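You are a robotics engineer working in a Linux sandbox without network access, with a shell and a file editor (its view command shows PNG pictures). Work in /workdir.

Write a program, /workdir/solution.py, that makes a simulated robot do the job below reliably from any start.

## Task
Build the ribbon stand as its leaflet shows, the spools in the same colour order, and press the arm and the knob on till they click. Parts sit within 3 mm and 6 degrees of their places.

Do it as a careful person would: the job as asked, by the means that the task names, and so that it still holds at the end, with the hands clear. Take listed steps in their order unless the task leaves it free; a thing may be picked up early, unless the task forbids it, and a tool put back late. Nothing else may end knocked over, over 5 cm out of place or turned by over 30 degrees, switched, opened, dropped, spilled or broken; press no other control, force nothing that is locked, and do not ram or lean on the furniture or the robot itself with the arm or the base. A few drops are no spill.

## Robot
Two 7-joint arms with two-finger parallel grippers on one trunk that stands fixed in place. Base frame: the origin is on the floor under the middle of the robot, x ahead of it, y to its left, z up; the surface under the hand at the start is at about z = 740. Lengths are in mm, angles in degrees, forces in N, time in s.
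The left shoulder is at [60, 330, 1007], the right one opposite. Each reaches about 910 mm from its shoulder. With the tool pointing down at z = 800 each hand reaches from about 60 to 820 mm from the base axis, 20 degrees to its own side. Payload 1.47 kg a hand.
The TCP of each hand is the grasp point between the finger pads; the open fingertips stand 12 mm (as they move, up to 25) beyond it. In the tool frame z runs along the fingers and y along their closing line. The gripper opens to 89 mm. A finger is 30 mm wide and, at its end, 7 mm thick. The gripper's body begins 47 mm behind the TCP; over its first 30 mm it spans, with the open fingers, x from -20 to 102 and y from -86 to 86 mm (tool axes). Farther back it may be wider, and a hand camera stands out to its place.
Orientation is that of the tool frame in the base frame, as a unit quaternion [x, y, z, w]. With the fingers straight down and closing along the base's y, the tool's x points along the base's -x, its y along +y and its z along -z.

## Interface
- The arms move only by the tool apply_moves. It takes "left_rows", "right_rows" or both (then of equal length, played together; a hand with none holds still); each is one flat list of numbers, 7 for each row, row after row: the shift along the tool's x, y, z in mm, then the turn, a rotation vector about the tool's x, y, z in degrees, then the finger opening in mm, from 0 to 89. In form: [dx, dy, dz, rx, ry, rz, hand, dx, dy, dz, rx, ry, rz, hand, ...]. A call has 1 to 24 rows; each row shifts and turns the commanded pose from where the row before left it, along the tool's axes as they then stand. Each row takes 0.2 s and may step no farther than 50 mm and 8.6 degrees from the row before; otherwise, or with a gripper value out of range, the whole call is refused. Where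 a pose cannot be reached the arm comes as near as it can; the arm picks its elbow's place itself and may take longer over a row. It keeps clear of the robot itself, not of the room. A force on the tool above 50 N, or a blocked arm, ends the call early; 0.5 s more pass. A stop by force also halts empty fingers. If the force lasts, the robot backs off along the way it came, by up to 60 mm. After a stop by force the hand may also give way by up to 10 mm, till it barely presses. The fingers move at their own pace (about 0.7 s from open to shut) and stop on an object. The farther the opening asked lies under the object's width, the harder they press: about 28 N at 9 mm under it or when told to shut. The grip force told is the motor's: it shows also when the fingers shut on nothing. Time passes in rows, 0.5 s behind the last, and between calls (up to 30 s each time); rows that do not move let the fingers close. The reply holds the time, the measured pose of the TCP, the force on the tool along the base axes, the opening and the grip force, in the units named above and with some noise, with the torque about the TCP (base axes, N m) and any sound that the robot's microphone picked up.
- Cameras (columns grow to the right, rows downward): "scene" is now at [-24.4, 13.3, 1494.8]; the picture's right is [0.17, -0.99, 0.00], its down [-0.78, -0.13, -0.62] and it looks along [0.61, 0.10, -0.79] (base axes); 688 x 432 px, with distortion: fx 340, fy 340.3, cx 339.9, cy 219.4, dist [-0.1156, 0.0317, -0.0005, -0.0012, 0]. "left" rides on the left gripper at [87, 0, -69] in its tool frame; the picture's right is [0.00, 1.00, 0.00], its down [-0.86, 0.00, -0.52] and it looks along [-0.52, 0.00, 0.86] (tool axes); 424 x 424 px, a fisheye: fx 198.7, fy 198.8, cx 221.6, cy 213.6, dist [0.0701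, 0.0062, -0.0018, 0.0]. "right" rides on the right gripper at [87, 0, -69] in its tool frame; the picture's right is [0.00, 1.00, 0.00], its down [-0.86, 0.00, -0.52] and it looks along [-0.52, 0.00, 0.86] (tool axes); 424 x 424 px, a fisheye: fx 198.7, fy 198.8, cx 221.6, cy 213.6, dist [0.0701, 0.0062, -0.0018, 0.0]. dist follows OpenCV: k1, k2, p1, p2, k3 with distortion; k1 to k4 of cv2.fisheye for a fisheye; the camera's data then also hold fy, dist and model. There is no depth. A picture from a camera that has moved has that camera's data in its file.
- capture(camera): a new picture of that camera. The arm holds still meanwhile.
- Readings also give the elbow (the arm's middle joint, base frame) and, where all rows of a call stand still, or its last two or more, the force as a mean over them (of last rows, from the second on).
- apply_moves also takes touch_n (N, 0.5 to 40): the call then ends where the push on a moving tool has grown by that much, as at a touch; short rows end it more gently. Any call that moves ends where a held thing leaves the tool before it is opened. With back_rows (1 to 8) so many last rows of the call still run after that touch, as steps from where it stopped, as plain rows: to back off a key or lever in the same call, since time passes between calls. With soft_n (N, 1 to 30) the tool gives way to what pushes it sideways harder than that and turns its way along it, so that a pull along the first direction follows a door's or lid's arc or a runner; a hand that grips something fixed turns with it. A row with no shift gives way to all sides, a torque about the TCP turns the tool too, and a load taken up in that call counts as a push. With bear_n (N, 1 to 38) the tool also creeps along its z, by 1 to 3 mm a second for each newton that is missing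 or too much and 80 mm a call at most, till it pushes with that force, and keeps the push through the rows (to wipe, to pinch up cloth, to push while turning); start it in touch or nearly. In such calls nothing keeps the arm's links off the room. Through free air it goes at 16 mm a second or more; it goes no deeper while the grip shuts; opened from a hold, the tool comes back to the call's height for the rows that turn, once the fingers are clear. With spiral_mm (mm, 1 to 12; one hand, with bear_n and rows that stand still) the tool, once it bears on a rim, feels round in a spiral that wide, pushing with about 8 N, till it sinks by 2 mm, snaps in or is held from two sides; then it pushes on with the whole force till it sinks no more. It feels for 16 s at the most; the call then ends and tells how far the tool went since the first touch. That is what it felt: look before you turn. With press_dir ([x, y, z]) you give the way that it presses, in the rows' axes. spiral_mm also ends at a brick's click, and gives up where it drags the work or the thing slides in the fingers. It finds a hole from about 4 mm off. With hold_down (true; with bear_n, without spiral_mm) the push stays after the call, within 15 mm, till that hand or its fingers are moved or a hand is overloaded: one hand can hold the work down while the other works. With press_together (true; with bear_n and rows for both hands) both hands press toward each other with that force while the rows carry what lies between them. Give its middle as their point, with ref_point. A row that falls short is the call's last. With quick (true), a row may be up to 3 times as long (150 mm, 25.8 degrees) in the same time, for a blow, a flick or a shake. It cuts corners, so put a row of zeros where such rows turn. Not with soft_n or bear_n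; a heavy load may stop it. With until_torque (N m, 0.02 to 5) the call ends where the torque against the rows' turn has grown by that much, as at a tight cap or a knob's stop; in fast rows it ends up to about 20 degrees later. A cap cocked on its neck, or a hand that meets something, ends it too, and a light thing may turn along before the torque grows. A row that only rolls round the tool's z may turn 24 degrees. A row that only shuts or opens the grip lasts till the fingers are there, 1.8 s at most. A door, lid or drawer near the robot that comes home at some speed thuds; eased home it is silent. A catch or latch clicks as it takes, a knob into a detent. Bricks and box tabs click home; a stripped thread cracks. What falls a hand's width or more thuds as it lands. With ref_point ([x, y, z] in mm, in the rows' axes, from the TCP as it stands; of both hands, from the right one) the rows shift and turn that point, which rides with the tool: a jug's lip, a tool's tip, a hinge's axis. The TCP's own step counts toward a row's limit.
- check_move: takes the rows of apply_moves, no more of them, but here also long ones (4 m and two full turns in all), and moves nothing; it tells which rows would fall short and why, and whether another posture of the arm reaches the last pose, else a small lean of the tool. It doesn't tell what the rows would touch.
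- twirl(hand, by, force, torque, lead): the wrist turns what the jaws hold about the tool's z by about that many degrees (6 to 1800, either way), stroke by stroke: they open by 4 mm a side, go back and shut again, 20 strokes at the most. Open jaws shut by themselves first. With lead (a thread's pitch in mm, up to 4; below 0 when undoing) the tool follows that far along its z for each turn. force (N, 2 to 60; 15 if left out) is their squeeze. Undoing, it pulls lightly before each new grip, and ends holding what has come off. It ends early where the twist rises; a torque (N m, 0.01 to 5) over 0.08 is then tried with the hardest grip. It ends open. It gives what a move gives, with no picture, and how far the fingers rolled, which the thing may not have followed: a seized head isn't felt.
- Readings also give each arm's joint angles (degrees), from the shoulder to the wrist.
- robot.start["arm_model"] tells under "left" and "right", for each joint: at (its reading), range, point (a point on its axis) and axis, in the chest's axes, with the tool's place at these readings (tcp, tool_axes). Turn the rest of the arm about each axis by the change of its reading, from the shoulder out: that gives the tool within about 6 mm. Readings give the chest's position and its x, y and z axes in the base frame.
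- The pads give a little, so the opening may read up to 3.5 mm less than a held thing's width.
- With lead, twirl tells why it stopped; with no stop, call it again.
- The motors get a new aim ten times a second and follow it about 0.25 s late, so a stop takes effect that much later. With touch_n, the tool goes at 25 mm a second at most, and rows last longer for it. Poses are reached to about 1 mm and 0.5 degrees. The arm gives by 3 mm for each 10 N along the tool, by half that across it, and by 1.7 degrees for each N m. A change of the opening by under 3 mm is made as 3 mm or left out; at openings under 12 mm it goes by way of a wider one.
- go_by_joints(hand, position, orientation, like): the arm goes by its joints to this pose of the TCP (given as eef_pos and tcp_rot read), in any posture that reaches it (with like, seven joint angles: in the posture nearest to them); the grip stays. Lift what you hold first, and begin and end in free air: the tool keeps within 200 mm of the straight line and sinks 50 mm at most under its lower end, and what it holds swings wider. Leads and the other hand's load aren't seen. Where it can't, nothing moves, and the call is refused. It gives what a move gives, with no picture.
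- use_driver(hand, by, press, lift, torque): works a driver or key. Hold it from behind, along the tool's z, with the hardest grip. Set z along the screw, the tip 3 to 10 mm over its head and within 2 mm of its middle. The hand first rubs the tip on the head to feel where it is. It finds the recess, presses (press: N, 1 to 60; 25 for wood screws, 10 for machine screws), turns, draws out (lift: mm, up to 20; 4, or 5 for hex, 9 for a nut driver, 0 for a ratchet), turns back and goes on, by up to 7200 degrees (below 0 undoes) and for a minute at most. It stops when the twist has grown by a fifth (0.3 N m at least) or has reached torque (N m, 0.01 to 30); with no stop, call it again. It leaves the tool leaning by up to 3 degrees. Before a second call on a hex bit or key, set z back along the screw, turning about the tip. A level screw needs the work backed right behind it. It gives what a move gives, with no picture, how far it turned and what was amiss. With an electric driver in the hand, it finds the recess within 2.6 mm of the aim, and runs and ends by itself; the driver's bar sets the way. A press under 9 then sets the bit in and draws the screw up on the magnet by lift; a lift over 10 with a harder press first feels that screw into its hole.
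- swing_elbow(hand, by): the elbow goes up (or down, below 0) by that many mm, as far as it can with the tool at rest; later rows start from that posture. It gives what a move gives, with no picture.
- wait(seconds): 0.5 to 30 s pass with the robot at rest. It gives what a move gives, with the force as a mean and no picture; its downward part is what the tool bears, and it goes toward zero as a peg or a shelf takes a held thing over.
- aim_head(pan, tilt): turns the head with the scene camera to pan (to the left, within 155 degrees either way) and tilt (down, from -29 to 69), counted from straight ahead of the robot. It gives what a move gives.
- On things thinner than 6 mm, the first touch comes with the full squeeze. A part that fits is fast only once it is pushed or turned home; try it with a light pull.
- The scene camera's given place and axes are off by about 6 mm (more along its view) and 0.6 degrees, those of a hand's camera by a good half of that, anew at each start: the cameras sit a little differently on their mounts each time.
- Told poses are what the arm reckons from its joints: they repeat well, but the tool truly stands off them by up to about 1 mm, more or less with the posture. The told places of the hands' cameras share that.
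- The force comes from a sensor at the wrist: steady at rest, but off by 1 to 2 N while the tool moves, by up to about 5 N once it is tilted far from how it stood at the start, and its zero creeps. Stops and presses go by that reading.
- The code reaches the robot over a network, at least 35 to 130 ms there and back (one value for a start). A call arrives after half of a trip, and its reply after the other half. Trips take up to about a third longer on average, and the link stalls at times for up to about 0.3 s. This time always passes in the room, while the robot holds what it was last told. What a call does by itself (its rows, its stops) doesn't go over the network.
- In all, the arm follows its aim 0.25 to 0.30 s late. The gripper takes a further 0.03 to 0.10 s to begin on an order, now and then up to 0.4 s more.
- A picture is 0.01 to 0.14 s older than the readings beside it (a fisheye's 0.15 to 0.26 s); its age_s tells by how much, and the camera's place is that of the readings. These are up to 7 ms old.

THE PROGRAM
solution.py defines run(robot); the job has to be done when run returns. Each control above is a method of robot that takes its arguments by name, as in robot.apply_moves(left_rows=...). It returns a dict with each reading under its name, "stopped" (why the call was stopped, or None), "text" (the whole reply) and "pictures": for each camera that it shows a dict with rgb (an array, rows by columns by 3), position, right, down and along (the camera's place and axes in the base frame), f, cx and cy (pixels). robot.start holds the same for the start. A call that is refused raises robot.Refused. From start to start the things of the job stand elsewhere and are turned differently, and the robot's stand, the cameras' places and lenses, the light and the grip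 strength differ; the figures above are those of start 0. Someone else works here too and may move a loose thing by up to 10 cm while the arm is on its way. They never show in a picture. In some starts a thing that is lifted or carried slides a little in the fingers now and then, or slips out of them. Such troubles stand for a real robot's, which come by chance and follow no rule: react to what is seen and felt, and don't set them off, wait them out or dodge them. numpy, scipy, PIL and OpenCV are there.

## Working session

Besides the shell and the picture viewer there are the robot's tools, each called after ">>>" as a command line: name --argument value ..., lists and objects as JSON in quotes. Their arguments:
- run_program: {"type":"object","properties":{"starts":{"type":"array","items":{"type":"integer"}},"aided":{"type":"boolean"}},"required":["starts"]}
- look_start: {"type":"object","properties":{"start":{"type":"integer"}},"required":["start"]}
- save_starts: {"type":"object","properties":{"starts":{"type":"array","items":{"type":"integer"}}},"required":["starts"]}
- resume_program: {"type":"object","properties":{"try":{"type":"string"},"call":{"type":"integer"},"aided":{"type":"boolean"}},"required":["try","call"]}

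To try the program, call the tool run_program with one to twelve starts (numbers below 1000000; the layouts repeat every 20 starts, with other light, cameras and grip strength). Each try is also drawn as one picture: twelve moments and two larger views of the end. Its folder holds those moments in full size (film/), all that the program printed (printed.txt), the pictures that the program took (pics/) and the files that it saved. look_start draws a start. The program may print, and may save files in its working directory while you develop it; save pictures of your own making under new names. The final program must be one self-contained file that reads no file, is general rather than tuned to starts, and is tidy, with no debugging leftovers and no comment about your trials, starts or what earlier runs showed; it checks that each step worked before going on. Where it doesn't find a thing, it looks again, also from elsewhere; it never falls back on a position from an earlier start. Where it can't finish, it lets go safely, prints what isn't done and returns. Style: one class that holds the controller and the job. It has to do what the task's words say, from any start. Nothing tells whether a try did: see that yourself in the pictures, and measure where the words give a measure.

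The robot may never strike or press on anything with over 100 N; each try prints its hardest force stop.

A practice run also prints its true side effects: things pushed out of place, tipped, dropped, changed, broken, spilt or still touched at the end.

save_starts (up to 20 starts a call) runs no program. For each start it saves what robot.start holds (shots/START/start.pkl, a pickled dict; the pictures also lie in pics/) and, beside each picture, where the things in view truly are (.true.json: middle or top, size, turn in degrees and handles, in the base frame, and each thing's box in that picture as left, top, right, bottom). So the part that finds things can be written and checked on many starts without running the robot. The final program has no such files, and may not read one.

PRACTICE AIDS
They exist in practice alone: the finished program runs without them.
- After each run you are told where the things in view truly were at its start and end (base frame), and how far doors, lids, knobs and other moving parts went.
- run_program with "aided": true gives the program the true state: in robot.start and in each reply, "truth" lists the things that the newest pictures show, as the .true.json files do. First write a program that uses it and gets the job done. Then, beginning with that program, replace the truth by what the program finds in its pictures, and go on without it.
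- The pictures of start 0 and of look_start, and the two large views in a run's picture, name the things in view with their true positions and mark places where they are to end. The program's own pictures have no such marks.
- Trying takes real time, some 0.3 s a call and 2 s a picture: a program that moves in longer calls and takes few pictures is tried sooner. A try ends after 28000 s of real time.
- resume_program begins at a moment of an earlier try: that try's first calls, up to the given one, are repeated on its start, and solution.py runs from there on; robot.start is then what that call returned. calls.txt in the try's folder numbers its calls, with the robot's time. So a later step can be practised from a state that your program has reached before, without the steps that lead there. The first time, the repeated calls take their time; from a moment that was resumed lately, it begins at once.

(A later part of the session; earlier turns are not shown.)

>>> run_program --starts '[60,61,62,64,65,66,67,68,70,71,72,73]'

```text
start 60: the program ran to its end; ended at 911 s after 742 calls; force stops 0; side effects: none; picture: runs/035_start60/film.png
truly, at the start (base frame, mm): ribbon stand plinth middle [594.0, -102.0, 754.0], turned -91.0 degrees; ribbon stand upright middle [621.0, 134.0, 751.0], turned -179.0 degrees; satin ribbon spool middle [484.0, 297.0, 750.0], turned -110.0 degrees; satin ribbon spool middle [594.0, 271.0, 750.0], turned 149.0 degrees; satin ribbon spool middle [537.0, 398.0, 750.0], turned 175.0 degrees; satin ribbon spool middle [495.0, 170.0, 750.0], turned 141.0 degrees; satin ribbon spool middle [634.0, 395.0, 750.0], turned 135.0 degrees; ribbon stand arm middle [423.0, 19.0, 760.0], turned 15.0 degrees; ribbon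 stand knob middle [719.0, 362.0, 750.0], turned 77.0 degrees; dowel rest middle [425.0, 13.0, 750.0], turned -75.0 degrees; pressure cup middle [482.0, -255.0, 747.0], turned -90.0 degrees; ribbon stand leaflet middle [829.0, 63.0, 873.0], turned -89.0 degrees; waxer thumb nut middle [482.0, -335.0, 747.0], turned -90.0 degrees
truly, at the end (base frame, mm): ribbon stand plinth middle [566.0, -49.0, 754.0], turned 70.0 degrees; ribbon stand upright middle [545.0, -109.0, 803.0], turned -110.0 degrees; satin ribbon spool middle [554.0, -83.0, 834.0], turned 151.0 degrees; satin ribbon spool middle [561.0, -63.0, 833.0], turned 161.0 degrees; satin ribbon spool middle [568.0, -44.0, 832.0], turned 160.0 degrees; satin ribbon spool middle [575.0, -25.0, 832.0], turned 161.0 degrees; satin ribbon spool middle [582.0, -5.0, 831.0], turned 161.0 degrees; ribbon stand knob middle [590.0, 16.0, 832.0], turned 164.0 degrees; worn wax ring middle [482.0, -415.0, 748.0], turned -90.0 degrees; waxer thumb nut middle [482.0, -335.0, 747.0], turned -90.0 degrees; pressure cup middle [482.0, -255.0, 747.0], turned -90.0 degrees; scrap tray middle [492.0, -545.0, 753.0], turned -90.0 degrees; new wax ring middle [592.0, -485.0, 748.0], turned -90.0 degrees
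The ribbon stand is built.
done ['plinth', 'upright', 'arm', 'red', 'yellow', 'green', 'blue', 'purple', 'knob'] calls 742 cpu 35

start 61: the program ran to its end; ended at 782 s after 679 calls; force stops 0; side effects: none; picture: runs/035_start61/film.png
truly, at the start (base frame, mm): ribbon stand plinth middle [534.0, 88.0, 754.0], turned -87.0 degrees; ribbon stand upright middle [497.0, 229.0, 751.0], turned 178.0 degrees; satin ribbon spool middle [409.0, 445.0, 750.0], turned 59.0 degrees; satin ribbon spool middle [531.0, 353.0, 750.0], turned 35.0 degrees; satin ribbon spool middle [508.0, 454.0, 750.0], turned 94.0 degrees; satin ribbon spool middle [321.0, 213.0, 750.0], turned 91.0 degrees; satin ribbon spool middle [379.0, 340.0, 750.0], turned 40.0 degrees; ribbon stand arm middle [315.0, 84.0, 760.0], turned -1.0 degrees; ribbon stand knob middle [382.0, 118.0, 750.0], turned 57.0 degrees; dowel rest middle [316.0, 78.0, 750.0], turned -91.0 degrees; pressure cup middle [382.0, -155.0, 747.0], turned -90.0 degrees; ribbon stand leaflet middle [715.0, 227.0, 873.0], turned -92.0 degrees; waxer thumb nut middle [382.0, -235.0, 747.0], turned -90.0 degrees
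truly, at the end (base frame, mm): ribbon stand plinth middle [524.0, 78.0, 754.0], turned 90.0 degrees; ribbon stand upright middle [524.0, 13.0, 803.0], turned -90.0 degrees; satin ribbon spool middle [524.0, 41.0, 834.0], turned -3.0 degrees; satin ribbon spool middle [524.0, 62.0, 833.0], turned -1.0 degrees; satin ribbon spool middle [524.0, 82.0, 832.0], turned -171.0 degrees; satin ribbon spool middle [523.0, 103.0, 832.0], turned -171.0 degrees; satin ribbon spool middle [523.0, 123.0, 831.0], turned -1.0 degrees; ribbon stand knob middle [523.0, 147.0, 832.0], turned -8.0 degrees; scrap tray middle [392.0, -445.0, 753.0], turned -90.0 degrees; worn wax ring middle [382.0, -315.0, 748.0], turned -90.0 degrees; new wax ring middle [492.0, -385.0, 748.0], turned -90.0 degrees; waxer thumb nut middle [382.0, -235.0, 747.0], turned -90.0 degrees; ribbon stand leaflet middle [715.0, 227.0, 873.0], turned -92.0 degrees; pressure cup middle [382.0, -155.0, 747.0], turned -90.0 degrees; yarn waxer leaflet middle [721.0, -295.0, 873.0], turned -90.0 degrees; dowel rest middle [314.0, 78.0, 750.0], turned -90.0 degrees
The ribbon stand is built.
done ['plinth', 'upright', 'arm', 'red', 'yellow', 'green', 'blue', 'purple', 'knob'] calls 679 cpu 32

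start 62: the program ran to its end; ended at 1076 s after 906 calls; force stops 0; side effects: none; picture: runs/035_start62/film.png
truly, at the start (base frame, mm): ribbon stand plinth middle [598.0, 104.0, 754.0], turned 131.0 degrees; ribbon stand upright middle [610.0, 254.0, 751.0], turned -177.0 degrees; satin ribbon spool middle [639.0, 341.0, 750.0], turned 34.0 degrees; satin ribbon spool middle [513.0, 502.0, 750.0], turned 160.0 degrees; satin ribbon spool middle [515.0, 377.0, 750.0], turned -152.0 degrees; satin ribbon spool middle [418.0, 185.0, 750.0], turned -173.0 degrees; satin ribbon spool middle [759.0, 486.0, 750.0], turned -61.0 degrees; ribbon stand arm middle [443.0, -5.0, 760.0], turned -3.0 degrees; ribbon stand knob middle [458.0, 303.0, 750.0], turned 3.0 degrees; dowel rest middle [443.0, -11.0, 750.0], turned -93.0 degrees; pressure cup middle [482.0, -155.0, 747.0], turned -90.0 degrees; waxer thumb nut middle [482.0, -235.0, 747.0], turned -90.0 degrees; ribbon stand leaflet middle [809.0, 166.0, 873.0], turned -90.0 degrees; worn wax ring middle [482.0, -315.0, 748.0], turned -90.0 degrees
truly, at the end (base frame, mm): ribbon stand plinth middle [628.0, 65.0, 754.0], turned 90.0 degrees; ribbon stand upright middle [628.0, 0.0, 803.0], turned -90.0 degrees; satin ribbon spool middle [628.0, 28.0, 834.0], turned -2.0 degrees; satin ribbon spool middle [628.0, 49.0, 833.0], turned 0.0 degrees; satin ribbon spool middle [628.0, 71.0, 832.0], turned 179.0 degrees; satin ribbon spool middle [628.0, 92.0, 831.0], turned 179.0 degrees; satin ribbon spool middle [628.0, 112.0, 831.0], turned -6.0 degrees; ribbon stand arm middle [628.0, 64.0, 834.0], turned -168.0 degrees; ribbon stand knob middle [628.0, 134.0, 832.0], turned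 0.0 degrees; scrap tray middle [492.0, -445.0, 753.0], turned -90.0 degrees; worn wax ring middle [482.0, -315.0, 748.0], turned -90.0 degrees; waxer thumb nut middle [482.0, -235.0, 747.0], turned -90.0 degrees; new wax ring middle [592.0, -385.0, 748.0], turned -90.0 degrees; pressure cup middle [482.0, -155.0, 747.0], turned -90.0 degrees
Trouble: the left hand met something on its way.
Trouble: the yellow slipped out of the fingers.
The ribbon stand is built.
done ['plinth', 'upright', 'arm', 'red', 'yellow', 'green', 'blue', 'purple', 'knob'] calls 906 cpu 78

start 64: the program ran to its end; ended at 952 s after 782 calls; force stops 0; side effects: none; picture: runs/035_start64/film.png
truly, at the start (base frame, mm): ribbon stand plinth middle [605.0, -89.0, 754.0], turned 171.0 degrees; ribbon stand upright middle [640.0, 61.0, 751.0], turned -42.0 degrees; satin ribbon spool middle [540.0, 331.0, 750.0], turned -87.0 degrees; satin ribbon spool middle [640.0, 319.0, 750.0], turned -143.0 degrees; satin ribbon spool middle [510.0, 55.0, 750.0], turned 22.0 degrees; satin ribbon spool middle [477.0, 179.0, 750.0], turned 117.0 degrees; satin ribbon spool middle [428.0, 323.0, 750.0], turned -42.0 degrees; ribbon stand arm middle [437.0, -87.0, 760.0], turned -9.0 degrees; ribbon stand knob middle [559.0, 225.0, 750.0], turned -54.0 degrees; dowel rest middle [437.0, -93.0, 750.0], turned -99.0 degrees; pressure cup middle [482.0, -255.0, 747.0], turned -90.0 degrees; waxer thumb nut middle [482.0, -335.0, 747.0], turned -90.0 degrees; ribbon stand leaflet middle [821.0, 66.0, 873.0], turned -91.0 degrees
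truly, at the end (base frame, mm): ribbon stand plinth middle [596.0, -100.0, 754.0], turned 79.0 degrees; ribbon stand upright middle [584.0, -163.0, 803.0], turned -115.0 degrees; satin ribbon spool middle [590.0, -135.0, 834.0], turned 50.0 degrees; satin ribbon spool middle [594.0, -115.0, 833.0], turned 168.0 degrees; satin ribbon spool middle [598.0, -95.0, 832.0], turned -43.0 degrees; satin ribbon spool middle [602.0, -76.0, 832.0], turned 172.0 degrees; satin ribbon spool middle [606.0, -56.0, 831.0], turned -10.0 degrees; ribbon stand arm middle [597.0, -100.0, 834.0], turned -73.0 degrees; ribbon stand knob middle [610.0, -32.0, 832.0], turned -9.0 degrees; worn wax ring middle [482.0, -415.0, 748.0], turned -90.0 degrees; waxer thumb nut middle [482.0, -335.0, 747.0], turned -90.0 degrees; pressure cup middle [482.0, -255.0, 747.0], turned -90.0 degrees; scrap tray middle [492.0, -545.0, 753.0], turned -90.0 degrees; new wax ring middle [592.0, -485.0, 748.0], turned -90.0 degrees; dowel rest middle [436.0, -93.0, 750.0], turned -99.0 degrees
The ribbon stand is built.
done ['plinth', 'upright', 'arm', 'red', 'yellow', 'green', 'blue', 'purple', 'knob'] calls 782 cpu 34

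start 65: the program ran to its end; ended at 1376 s after 1101 calls; force stops 0; side effects: none; picture: runs/035_start65/film.png
truly, at the start (base frame, mm): ribbon stand plinth middle [535.0, -4.0, 754.0], turned -79.0 degrees; ribbon stand upright middle [482.0, 223.0, 751.0], turned 69.0 degrees; satin ribbon spool middle [607.0, 217.0, 750.0], turned -166.0 degrees; satin ribbon spool middle [399.0, 387.0, 750.0], turned -59.0 degrees; satin ribbon spool middle [539.0, 332.0, 750.0], turned -7.0 degrees; satin ribbon spool middle [420.0, 492.0, 750.0], turned 136.0 degrees; satin ribbon spool middle [638.0, 479.0, 750.0], turned 11.0 degrees; ribbon stand arm middle [396.0, 86.0, 760.0], turned -5.0 degrees; ribbon stand knob middle [375.0, 250.0, 750.0], turned -62.0 degrees; dowel rest middle [396.0, 80.0, 750.0], turned -95.0 degrees; pressure cup middle [432.0, -155.0, 747.0], turned -90.0 degrees; waxer thumb nut middle [432.0, -235.0, 747.0], turned -90.0 degrees; ribbon stand leaflet middle [768.0, 190.0, 873.0], turned -89.0 degrees
truly, at the end (base frame, mm): ribbon stand plinth middle [584.0, 40.0, 754.0], turned 89.0 degrees; ribbon stand upright middle [583.0, -25.0, 803.0], turned -89.0 degrees; satin ribbon spool middle [584.0, 3.0, 834.0], turned 178.0 degrees; satin ribbon spool middle [584.0, 23.0, 833.0], turned 0.0 degrees; satin ribbon spool middle [584.0, 43.0, 832.0], turned -1.0 degrees; satin ribbon spool middle [585.0, 63.0, 832.0], turned -2.0 degrees; satin ribbon spool middle [585.0, 85.0, 831.0], turned -178.0 degrees; ribbon stand knob middle [585.0, 109.0, 832.0], turned 1.0 degrees; scrap tray middle [442.0, -445.0, 753.0], turned -90.0 degrees; worn wax ring middle [432.0, -315.0, 748.0], turned -90.0 degrees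; new wax ring middle [542.0, -385.0, 748.0], turned -90.0 degrees; waxer thumb nut middle [432.0, -235.0, 747.0], turned -90.0 degrees; pressure cup middle [432.0, -155.0, 747.0], turned -90.0 degrees; dowel rest middle [395.0, 80.0, 750.0], turned -95.0 degrees; ribbon stand leaflet middle [768.0, 190.0, 873.0], turned -89.0 degrees
Trouble: the yellow slipped out of the fingers.
Trouble: the blue slipped out of the fingers.
Trouble: the purple slipped out of the fingers.
The ribbon stand is built.
done ['plinth', 'upright', 'arm', 'red', 'yellow', 'green', 'blue', 'purple', 'knob'] calls 1101 cpu 144

start 66: the program ran to its end; ended at 1070 s after 901 calls; force stops 0; side effects: none; picture: runs/035_start66/film.png
truly, at the start (base frame, mm): ribbon stand plinth middle [586.0, -21.0, 754.0], turned 81.0 degrees; ribbon stand upright middle [578.0, 140.0, 751.0], turned -16.0 degrees; satin ribbon spool middle [557.0, 424.0, 750.0], turned 139.0 degrees; satin ribbon spool middle [672.0, 335.0, 750.0], turned -68.0 degrees; satin ribbon spool middle [685.0, 436.0, 750.0], turned 22.0 degrees; satin ribbon spool middle [393.0, 264.0, 750.0], turned 75.0 degrees; satin ribbon spool middle [665.0, 239.0, 750.0], turned -98.0 degrees; ribbon stand arm middle [460.0, 57.0, 760.0], turned -19.0 degrees; ribbon stand knob middle [692.0, 58.0, 750.0], turned -152.0 degrees; dowel rest middle [460.0, 51.0, 750.0], turned -109.0 degrees; pressure cup middle [482.0, -205.0, 747.0], turned -90.0 degrees; waxer thumb nut middle [482.0, -285.0, 747.0], turned -90.0 degrees; worn wax ring middle [482.0, -365.0, 748.0], turned -90.0 degrees
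truly, at the end (base frame, mm): ribbon stand plinth middle [586.0, -14.0, 754.0], turned 81.0 degrees; ribbon stand upright middle [575.0, -78.0, 803.0], turned -99.0 degrees; satin ribbon spool middle [580.0, -50.0, 834.0], turned 172.0 degrees; satin ribbon spool middle [583.0, -30.0, 833.0], turned -7.0 degrees; satin ribbon spool middle [586.0, -10.0, 832.0], turned -11.0 degrees; satin ribbon spool middle [590.0, 10.0, 832.0], turned -74.0 degrees; satin ribbon spool middle [593.0, 32.0, 831.0], turned 72.0 degrees; ribbon stand knob middle [597.0, 54.0, 832.0], turned 170.0 degrees; worn wax ring middle [482.0, -365.0, 748.0], turned -90.0 degrees; scrap tray middle [492.0, -495.0, 753.0], turned -90.0 degrees; waxer thumb nut middle [482.0, -285.0, 747.0], turned -90.0 degrees; new wax ring middle [592.0, -435.0, 748.0], turned -90.0 degrees; pressure cup middle [482.0, -205.0, 747.0], turned -90.0 degrees; dowel rest middle [459.0, 51.0, 750.0], turned -109.0 degrees
Trouble: the knob slipped out of the fingers.
The ribbon stand is built.
done ['plinth', 'upright', 'arm', 'red', 'yellow', 'green', 'blue', 'purple', 'knob'] calls 901 cpu 58

start 67: the program ran to its end; ended at 1410 s after 1125 calls; force stops 0; side effects: none; picture: runs/035_start67/film.png
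truly, at the start (base frame, mm): ribbon stand plinth middle [518.0, 35.0, 754.0], turned -97.0 degrees; ribbon stand upright middle [530.0, 279.0, 751.0], turned -155.0 degrees; satin ribbon spool middle [426.0, 280.0, 750.0], turned 91.0 degrees; satin ribbon spool middle [557.0, 387.0, 750.0], turned 118.0 degrees; satin ribbon spool middle [391.0, 447.0, 750.0], turned -165.0 degrees; satin ribbon spool middle [295.0, 328.0, 750.0], turned 45.0 degrees; satin ribbon spool middle [343.0, 540.0, 750.0], turned -10.0 degrees; ribbon stand arm middle [369.0, 128.0, 760.0], turned -18.0 degrees; ribbon stand knob middle [522.0, 170.0, 750.0], turned 68.0 degrees; dowel rest middle [369.0, 122.0, 750.0], turned -108.0 degrees; pressure cup middle [382.0, -105.0, 747.0], turned -90.0 degrees; waxer thumb nut middle [382.0, -185.0, 747.0], turned -90.0 degrees
truly, at the end (base frame, mm): ribbon stand plinth middle [548.0, 26.0, 754.0], turned 90.0 degrees; ribbon stand upright middle [548.0, -39.0, 803.0], turned -90.0 degrees; satin ribbon spool middle [548.0, -10.0, 834.0], turned -163.0 degrees; satin ribbon spool middle [548.0, 10.0, 833.0], turned -178.0 degrees; satin ribbon spool middle [548.0, 30.0, 832.0], turned 180.0 degrees; satin ribbon spool middle [548.0, 51.0, 832.0], turned -2.0 degrees; satin ribbon spool middle [549.0, 72.0, 831.0], turned 1.0 degrees; ribbon stand knob middle [548.0, 95.0, 832.0], turned -178.0 degrees; scrap tray middle [392.0, -395.0, 753.0], turned -90.0 degrees; new wax ring middle [492.0, -335.0, 748.0], turned -90.0 degrees; worn wax ring middle [382.0, -265.0, 748.0], turned -90.0 degrees; ribbon stand leaflet middle [725.0, 266.0, 873.0], turned -88.0 degrees; waxer thumb nut middle [382.0, -185.0, 747.0], turned -90.0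 degrees; dowel rest middle [369.0, 122.0, 750.0], turned -108.0 degrees; pressure cup middle [382.0, -105.0, 747.0], turned -90.0 degrees; yarn waxer leaflet middle [721.0, -245.0, 873.0], turned -90.0 degrees
Trouble: the knob slipped out of the fingers.
Trouble: the knob slipped out of the fingers.
The ribbon stand is built.
done ['plinth', 'upright', 'arm', 'red', 'yellow', 'green', 'blue', 'purple', 'knob'] calls 1125 cpu 100

start 68: the program ran to its end; ended at 887 s after 736 calls; force stops 0; side effects: none; picture: runs/035_start68/film.png
truly, at the start (base frame, mm): ribbon stand plinth middle [609.0, -50.0, 754.0], turned 128.0 degrees; ribbon stand upright middle [599.0, 108.0, 751.0], turned 164.0 degrees; satin ribbon spool middle [499.0, 378.0, 750.0], turned -61.0 degrees; satin ribbon spool middle [465.0, 193.0, 750.0], turned -67.0 degrees; satin ribbon spool middle [663.0, 309.0, 750.0], turned -84.0 degrees; satin ribbon spool middle [636.0, 393.0, 750.0], turned 164.0 degrees; satin ribbon spool middle [399.0, 311.0, 750.0], turned 53.0 degrees; ribbon stand arm middle [447.0, 38.0, 760.0], turned -28.0 degrees; ribbon stand knob middle [578.0, 314.0, 750.0], turned -48.0 degrees; dowel rest middle [445.0, 32.0, 750.0], turned -118.0 degrees; pressure cup middle [482.0, -205.0, 747.0], turned -90.0 degrees; waxer thumb nut middle [482.0, -285.0, 747.0], turned -90.0 degrees; ribbon stand leaflet middle [829.0, 129.0, 873.0], turned -90.0 degrees; worn wax ring middle [482.0, -365.0, 748.0], turned -90.0 degrees
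truly, at the end (base frame, mm): ribbon stand plinth middle [612.0, -40.0, 754.0], turned 78.0 degrees; ribbon stand upright middle [598.0, -104.0, 803.0], turned -102.0 degrees; satin ribbon spool middle [604.0, -76.0, 834.0], turned -10.0 degrees; satin ribbon spool middle [608.0, -57.0, 833.0], turned -11.0 degrees; satin ribbon spool middle [613.0, -36.0, 832.0], turned -1.0 degrees; satin ribbon spool middle [617.0, -16.0, 832.0], turned 169.0 degrees; satin ribbon spool middle [621.0, 4.0, 831.0], turned -16.0 degrees; ribbon stand knob middle [626.0, 27.0, 832.0], turned -10.0 degrees; worn wax ring middle [482.0, -365.0, 748.0], turned -90.0 degrees; scrap tray middle [492.0, -495.0, 753.0], turned -90.0 degrees; waxer thumb nut middle [482.0, -285.0, 747.0], turned -90.0 degrees; new wax ring middle [592.0, -435.0, 748.0], turned -90.0 degrees; pressure cup middle [482.0, -205.0, 747.0], turned -90.0 degrees; dowel rest middle [444.0, 33.0, 750.0], turned -118.0 degrees
The ribbon stand is built.
done ['plinth', 'upright', 'arm', 'red', 'yellow', 'green', 'blue', 'purple', 'knob'] calls 736 cpu 34

start 70: the program ran to its end; ended at 960 s after 862 calls; force stops 0; side effects: none; picture: runs/035_start70/film.png
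truly, at the start (base frame, mm): ribbon stand plinth middle [620.0, 76.0, 754.0], turned -88.0 degrees; ribbon stand upright middle [651.0, 249.0, 751.0], turned -76.0 degrees; satin ribbon spool middle [588.0, 514.0, 750.0], turned -73.0 degrees; satin ribbon spool middle [721.0, 514.0, 750.0], turned -164.0 degrees; satin ribbon spool middle [544.0, 319.0, 750.0], turned -178.0 degrees; satin ribbon spool middle [493.0, 430.0, 750.0], turned 136.0 degrees; satin ribbon spool middle [503.0, 525.0, 750.0], turned 102.0 degrees; ribbon stand arm middle [509.0, 183.0, 760.0], turned -29.0 degrees; ribbon stand knob middle [465.0, 321.0, 750.0], turned -16.0 degrees; dowel rest middle [507.0, 178.0, 750.0], turned -119.0 degrees; pressure cup middle [532.0, -105.0, 747.0], turned -90.0 degrees; waxer thumb nut middle [532.0, -185.0, 747.0], turned -90.0 degrees
truly, at the end (base frame, mm): ribbon stand plinth middle [620.0, 71.0, 754.0], turned 90.0 degrees; ribbon stand upright middle [620.0, 7.0, 803.0], turned -100.0 degrees; satin ribbon spool middle [621.0, 35.0, 834.0], turned 81.0 degrees; satin ribbon spool middle [621.0, 56.0, 833.0], turned 179.0 degrees; satin ribbon spool middle [621.0, 76.0, 832.0], turned 180.0 degrees; satin ribbon spool middle [621.0, 98.0, 832.0], turned -177.0 degrees; satin ribbon spool middle [621.0, 118.0, 831.0], turned -102.0 degrees; ribbon stand knob middle [621.0, 140.0, 832.0], turned 0.0 degrees; scrap tray middle [542.0, -395.0, 753.0], turned -90.0 degrees; dowel rest middle [506.0, 178.0, 750.0], turned -119.0 degrees; worn wax ring middle [532.0, -265.0, 748.0], turned -90.0 degrees; waxer thumb nut middle [532.0, -185.0, 747.0], turned -90.0 degrees; new wax ring middle [642.0, -335.0, 748.0], turned -90.0 degrees
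Trouble: the plinth could not be picked up.
The ribbon stand is built.
done ['plinth', 'upright', 'arm', 'red', 'yellow', 'green', 'blue', 'purple', 'knob'] calls 862 cpu 46

start 71: the program ran to its end; ended at 867 s after 758 calls; force stops 0; side effects: none; picture: runs/035_start71/film.png
truly, at the start (base frame, mm): ribbon stand plinth middle [665.0, 38.0, 754.0], turned 61.0 degrees; ribbon stand upright middle [682.0, 244.0, 751.0], turned 126.0 degrees; satin ribbon spool middle [596.0, 454.0, 750.0], turned -48.0 degrees; satin ribbon spool middle [483.0, 455.0, 750.0], turned -82.0 degrees; satin ribbon spool middle [792.0, 454.0, 750.0], turned 174.0 degrees; satin ribbon spool middle [476.0, 330.0, 750.0], turned 118.0 degrees; satin ribbon spool middle [570.0, 274.0, 750.0], turned -72.0 degrees; ribbon stand arm middle [528.0, 26.0, 760.0], turned 7.0 degrees; ribbon stand knob middle [493.0, 170.0, 750.0], turned -14.0 degrees; dowel rest middle [530.0, 20.0, 750.0], turned -83.0 degrees; pressure cup middle [532.0, -155.0, 747.0], turned -90.0 degrees; waxer thumb nut middle [532.0, -235.0, 747.0], turned -90.0 degrees; worn wax ring middle [532.0, -315.0, 748.0], turned -90.0 degrees
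truly, at the end (base frame, mm): ribbon stand plinth middle [667.0, 69.0, 754.0], turned 91.0 degrees; ribbon stand upright middle [668.0, 4.0, 803.0], turned -96.0 degrees; satin ribbon spool middle [668.0, 31.0, 834.0], turned 4.0 degrees; satin ribbon spool middle [668.0, 52.0, 833.0], turned 22.0 degrees; satin ribbon spool middle [668.0, 72.0, 832.0], turned 3.0 degrees; satin ribbon spool middle [668.0, 94.0, 832.0], turned -177.0 degrees; satin ribbon spool middle [668.0, 114.0, 831.0], turned 11.0 degrees; ribbon stand knob middle [667.0, 138.0, 832.0], turned 0.0 degrees; scrap tray middle [542.0, -445.0, 753.0], turned -90.0 degrees; worn wax ring middle [532.0, -315.0, 748.0], turned -90.0 degrees; waxer thumb nut middle [532.0, -235.0, 747.0], turned -90.0 degrees; new wax ring middle [642.0, -385.0, 748.0], turned -90.0 degrees; pressure cup middle [532.0, -155.0, 747.0], turned -90.0 degrees
The ribbon stand is built.
done ['plinth', 'upright', 'arm', 'red', 'yellow', 'green', 'blue', 'purple', 'knob'] calls 758 cpu 34

start 72: the program ran to its end; ended at 963 s after 807 calls; force stops 0; side effects: none; picture: runs/035_start72/film.png
truly, at the start (base frame, mm): ribbon stand plinth middle [713.0, 70.0, 754.0], turned -90.0 degrees; ribbon stand upright middle [667.0, 234.0, 751.0], turned 154.0 degrees; satin ribbon spool middle [513.0, 431.0, 750.0], turned -32.0 degrees; satin ribbon spool middle [615.0, 338.0, 750.0], turned 0.0 degrees; satin ribbon spool middle [617.0, 131.0, 750.0], turned -2.0 degrees; satin ribbon spool middle [499.0, 305.0, 750.0], turned 60.0 degrees; satin ribbon spool middle [761.0, 449.0, 750.0], turned -160.0 degrees; ribbon stand arm middle [544.0, 103.0, 760.0], turned -2.0 degrees; ribbon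 stand knob middle [617.0, 45.0, 750.0], turned -179.0 degrees; pressure cup middle [532.0, -155.0, 747.0], turned -90.0 degrees; waxer thumb nut middle [532.0, -235.0, 747.0], turned -90.0 degrees; dowel rest middle [545.0, 97.0, 750.0], turned -92.0 degrees; worn wax ring middle [532.0, -315.0, 748.0], turned -90.0 degrees; new wax ring middle [642.0, -385.0, 748.0], turned -90.0 degrees
truly, at the end (base frame, mm): ribbon stand plinth middle [692.0, 58.0, 754.0], turned 80.0 degrees; ribbon stand upright middle [681.0, -5.0, 803.0], turned -100.0 degrees; satin ribbon spool middle [686.0, 23.0, 834.0], turned -9.0 degrees; satin ribbon spool middle [689.0, 43.0, 833.0], turned -11.0 degrees; satin ribbon spool middle [693.0, 63.0, 832.0], turned -15.0 degrees; satin ribbon spool middle [696.0, 83.0, 832.0], turned -15.0 degrees; satin ribbon spool middle [700.0, 104.0, 831.0], turned -9.0 degrees; ribbon stand knob middle [704.0, 126.0, 832.0], turned 166.0 degrees; scrap tray middle [542.0, -445.0, 753.0], turned -90.0 degrees; worn wax ring middle [532.0, -315.0, 748.0], turned -90.0 degrees; waxer thumb nut middle [532.0, -235.0, 747.0], turned -90.0 degrees; new wax ring middle [642.0, -385.0, 748.0], turned -90.0 degrees; dowel rest middle [545.0, 97.0, 750.0], turned -92.0 degrees; pressure cup middle [532.0, -155.0, 747.0], turned -90.0 degrees
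The ribbon stand is built.
done ['plinth', 'upright', 'arm', 'red', 'yellow', 'green', 'blue', 'purple', 'knob'] calls 807 cpu 37

start 73: the program ran to its end; ended at 815 s after 691 calls; force stops 0; side effects: none; picture: runs/035_start73/film.png
truly, at the start (base frame, mm): ribbon stand plinth middle [610.0, -62.0, 754.0], turned -79.0 degrees; ribbon stand upright middle [513.0, 201.0, 751.0], turned 113.0 degrees; satin ribbon spool middle [673.0, 331.0, 750.0], turned 68.0 degrees; satin ribbon spool middle [408.0, 349.0, 750.0], turned 16.0 degrees; satin ribbon spool middle [639.0, 139.0, 750.0], turned 13.0 degrees; satin ribbon spool middle [419.0, 216.0, 750.0], turned 22.0 degrees; satin ribbon spool middle [523.0, 390.0, 750.0], turned -21.0 degrees; ribbon stand arm middle [462.0, 51.0, 760.0], turned 16.0 degrees; ribbon stand knob middle [597.0, 279.0, 750.0], turned 102.0 degrees; dowel rest middle [465.0, 46.0, 750.0], turned -74.0 degrees; pressure cup middle [482.0, -255.0, 747.0], turned -90.0 degrees; waxer thumb nut middle [482.0, -335.0, 747.0], turned -90.0 degrees; worn wax ring middle [482.0, -415.0, 748.0], turned -90.0 degrees
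truly, at the end (base frame, mm): ribbon stand plinth middle [590.0, -13.0, 754.0], turned 80.0 degrees; ribbon stand upright middle [579.0, -76.0, 803.0], turned -100.0 degrees; satin ribbon spool middle [583.0, -49.0, 834.0], turned -165.0 degrees; satin ribbon spool middle [587.0, -28.0, 833.0], turned -11.0 degrees; satin ribbon spool middle [591.0, -8.0, 832.0], turned 171.0 degrees; satin ribbon spool middle [594.0, 12.0, 832.0], turned -12.0 degrees; satin ribbon spool middle [598.0, 32.0, 831.0], turned -9.0 degrees; ribbon stand knob middle [602.0, 55.0, 832.0], turned 175.0 degrees; worn wax ring middle [482.0, -415.0, 748.0], turned -90.0 degrees; waxer thumb nut middle [482.0, -335.0, 747.0], turned -90.0 degrees; pressure cup middle [482.0, -255.0, 747.0], turned -90.0 degrees; scrap tray middle [492.0, -545.0, 753.0], turned -90.0 degrees; new wax ring middle [592.0, -485.0, 748.0], turned -90.0 degrees; dowel rest middle [465.0, 46.0, 750.0], turned -74.0 degrees
The ribbon stand is built.
done ['plinth', 'upright', 'arm', 'red', 'yellow', 'green', 'blue', 'purple', 'knob'] calls 691 cpu 32
```

```bash
cd /workdir; ls; ls dev | head -80
```

```text
dev
pics
runs
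shots
solution.py
start0
v
C
L
S
T
build.sh
colours.py
debug.py
ed.py
exp.py
exp_mess.py
fake.py
layouts.py
lib0.py
lib1.py
mkexp.py
off.py
replay.py
show.py
src
src_023
src_030
src_031
src_032
src_034
surv
surv.py
surv2.py
t1.py
t10.py
t11.py
t12.py
t13.py
t14.py
t15.py
t16.py
t17.py
t18.py
t19.py
t2.py
t20.py
t21.py
t22.py
t23.py
t24.py
t25.py
t26.py
t27.py
t28.py
t29.py
t3.py
t30.py
t31.py
t32.py
t4.py
t5.py
t6.py
t7.py
t8.py
t9.py
util.py
```

```bash
cd /workdir; cat dev/build.sh; cat dev/L; cat dev/C; wc -l dev/src/*
```

```text
#!/bin/bash
cd /workdir; cat dev/src/*.py > solution.py
[ "$1" = final ] || cat dev/debug.py >> solution.py
python3 -c "import solution" && wc -l solution.py; rm -rf __pycache__
#!/bin/bash
# L run start [grep-pattern]
f=$(printf "/workdir/runs/%03d_start%s/log.txt" $1 $2)
grep -E "${3:-.}" $f | sed 's/, /,/g; s/\.0\b//g; s/  */ /g' | cut -c1-${W:-210}
#!/usr/bin/env python3
"""C run start first last [right]: call details"""
import sys; sys.path.insert(0,'/workdir/dev')
import numpy as np
from replay import recording
run,s,a,b=map(int,sys.argv[1:5]); h=sys.argv[5] if len(sys.argv)>5 else 'left'
d,st,calls=recording(run,s); pic=0
import glob,os
pics=sorted(int(os.path.basename(f).split('_')[0]) for f in glob.glob(d+'pics/*_left.png'))[1:]
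for i,(n,k,r) in enumerate(calls):
    pic+=n=='capture'
    if not a<=i+1<=b or n=='check_move': continue
    if n=='capture': print(i+1,'pic',pics[pic-1]); continue
    if isinstance(r,str): print(i+1,n,r[:100]); continue
    rows=np.array(k.get(h+'_rows',[0]*7)).reshape(-1,7)
    print(' '.join(map(str,(i+1,n[:5],len(rows),r['time_s'],r[h+'_eef_pos'],'F',r[h+'_ft_force'],'M',r[h+'_moment'],'w',r[h+'_width'],*(('R',r['right_ft_force']) if 'right_rows' in k and h=='left' else ()),(r['stopped'] or '')[:70],r.get('heard') or ''))).replace(', ',','))
  281 dev/src/a_geometry.py
  284 dev/src/b_motion.py
  180 dev/src/c_vision.py
  223 dev/src/d_finding.py
  186 dev/src/e_handling.py
  433 dev/src/f_job.py
 1587 total
```

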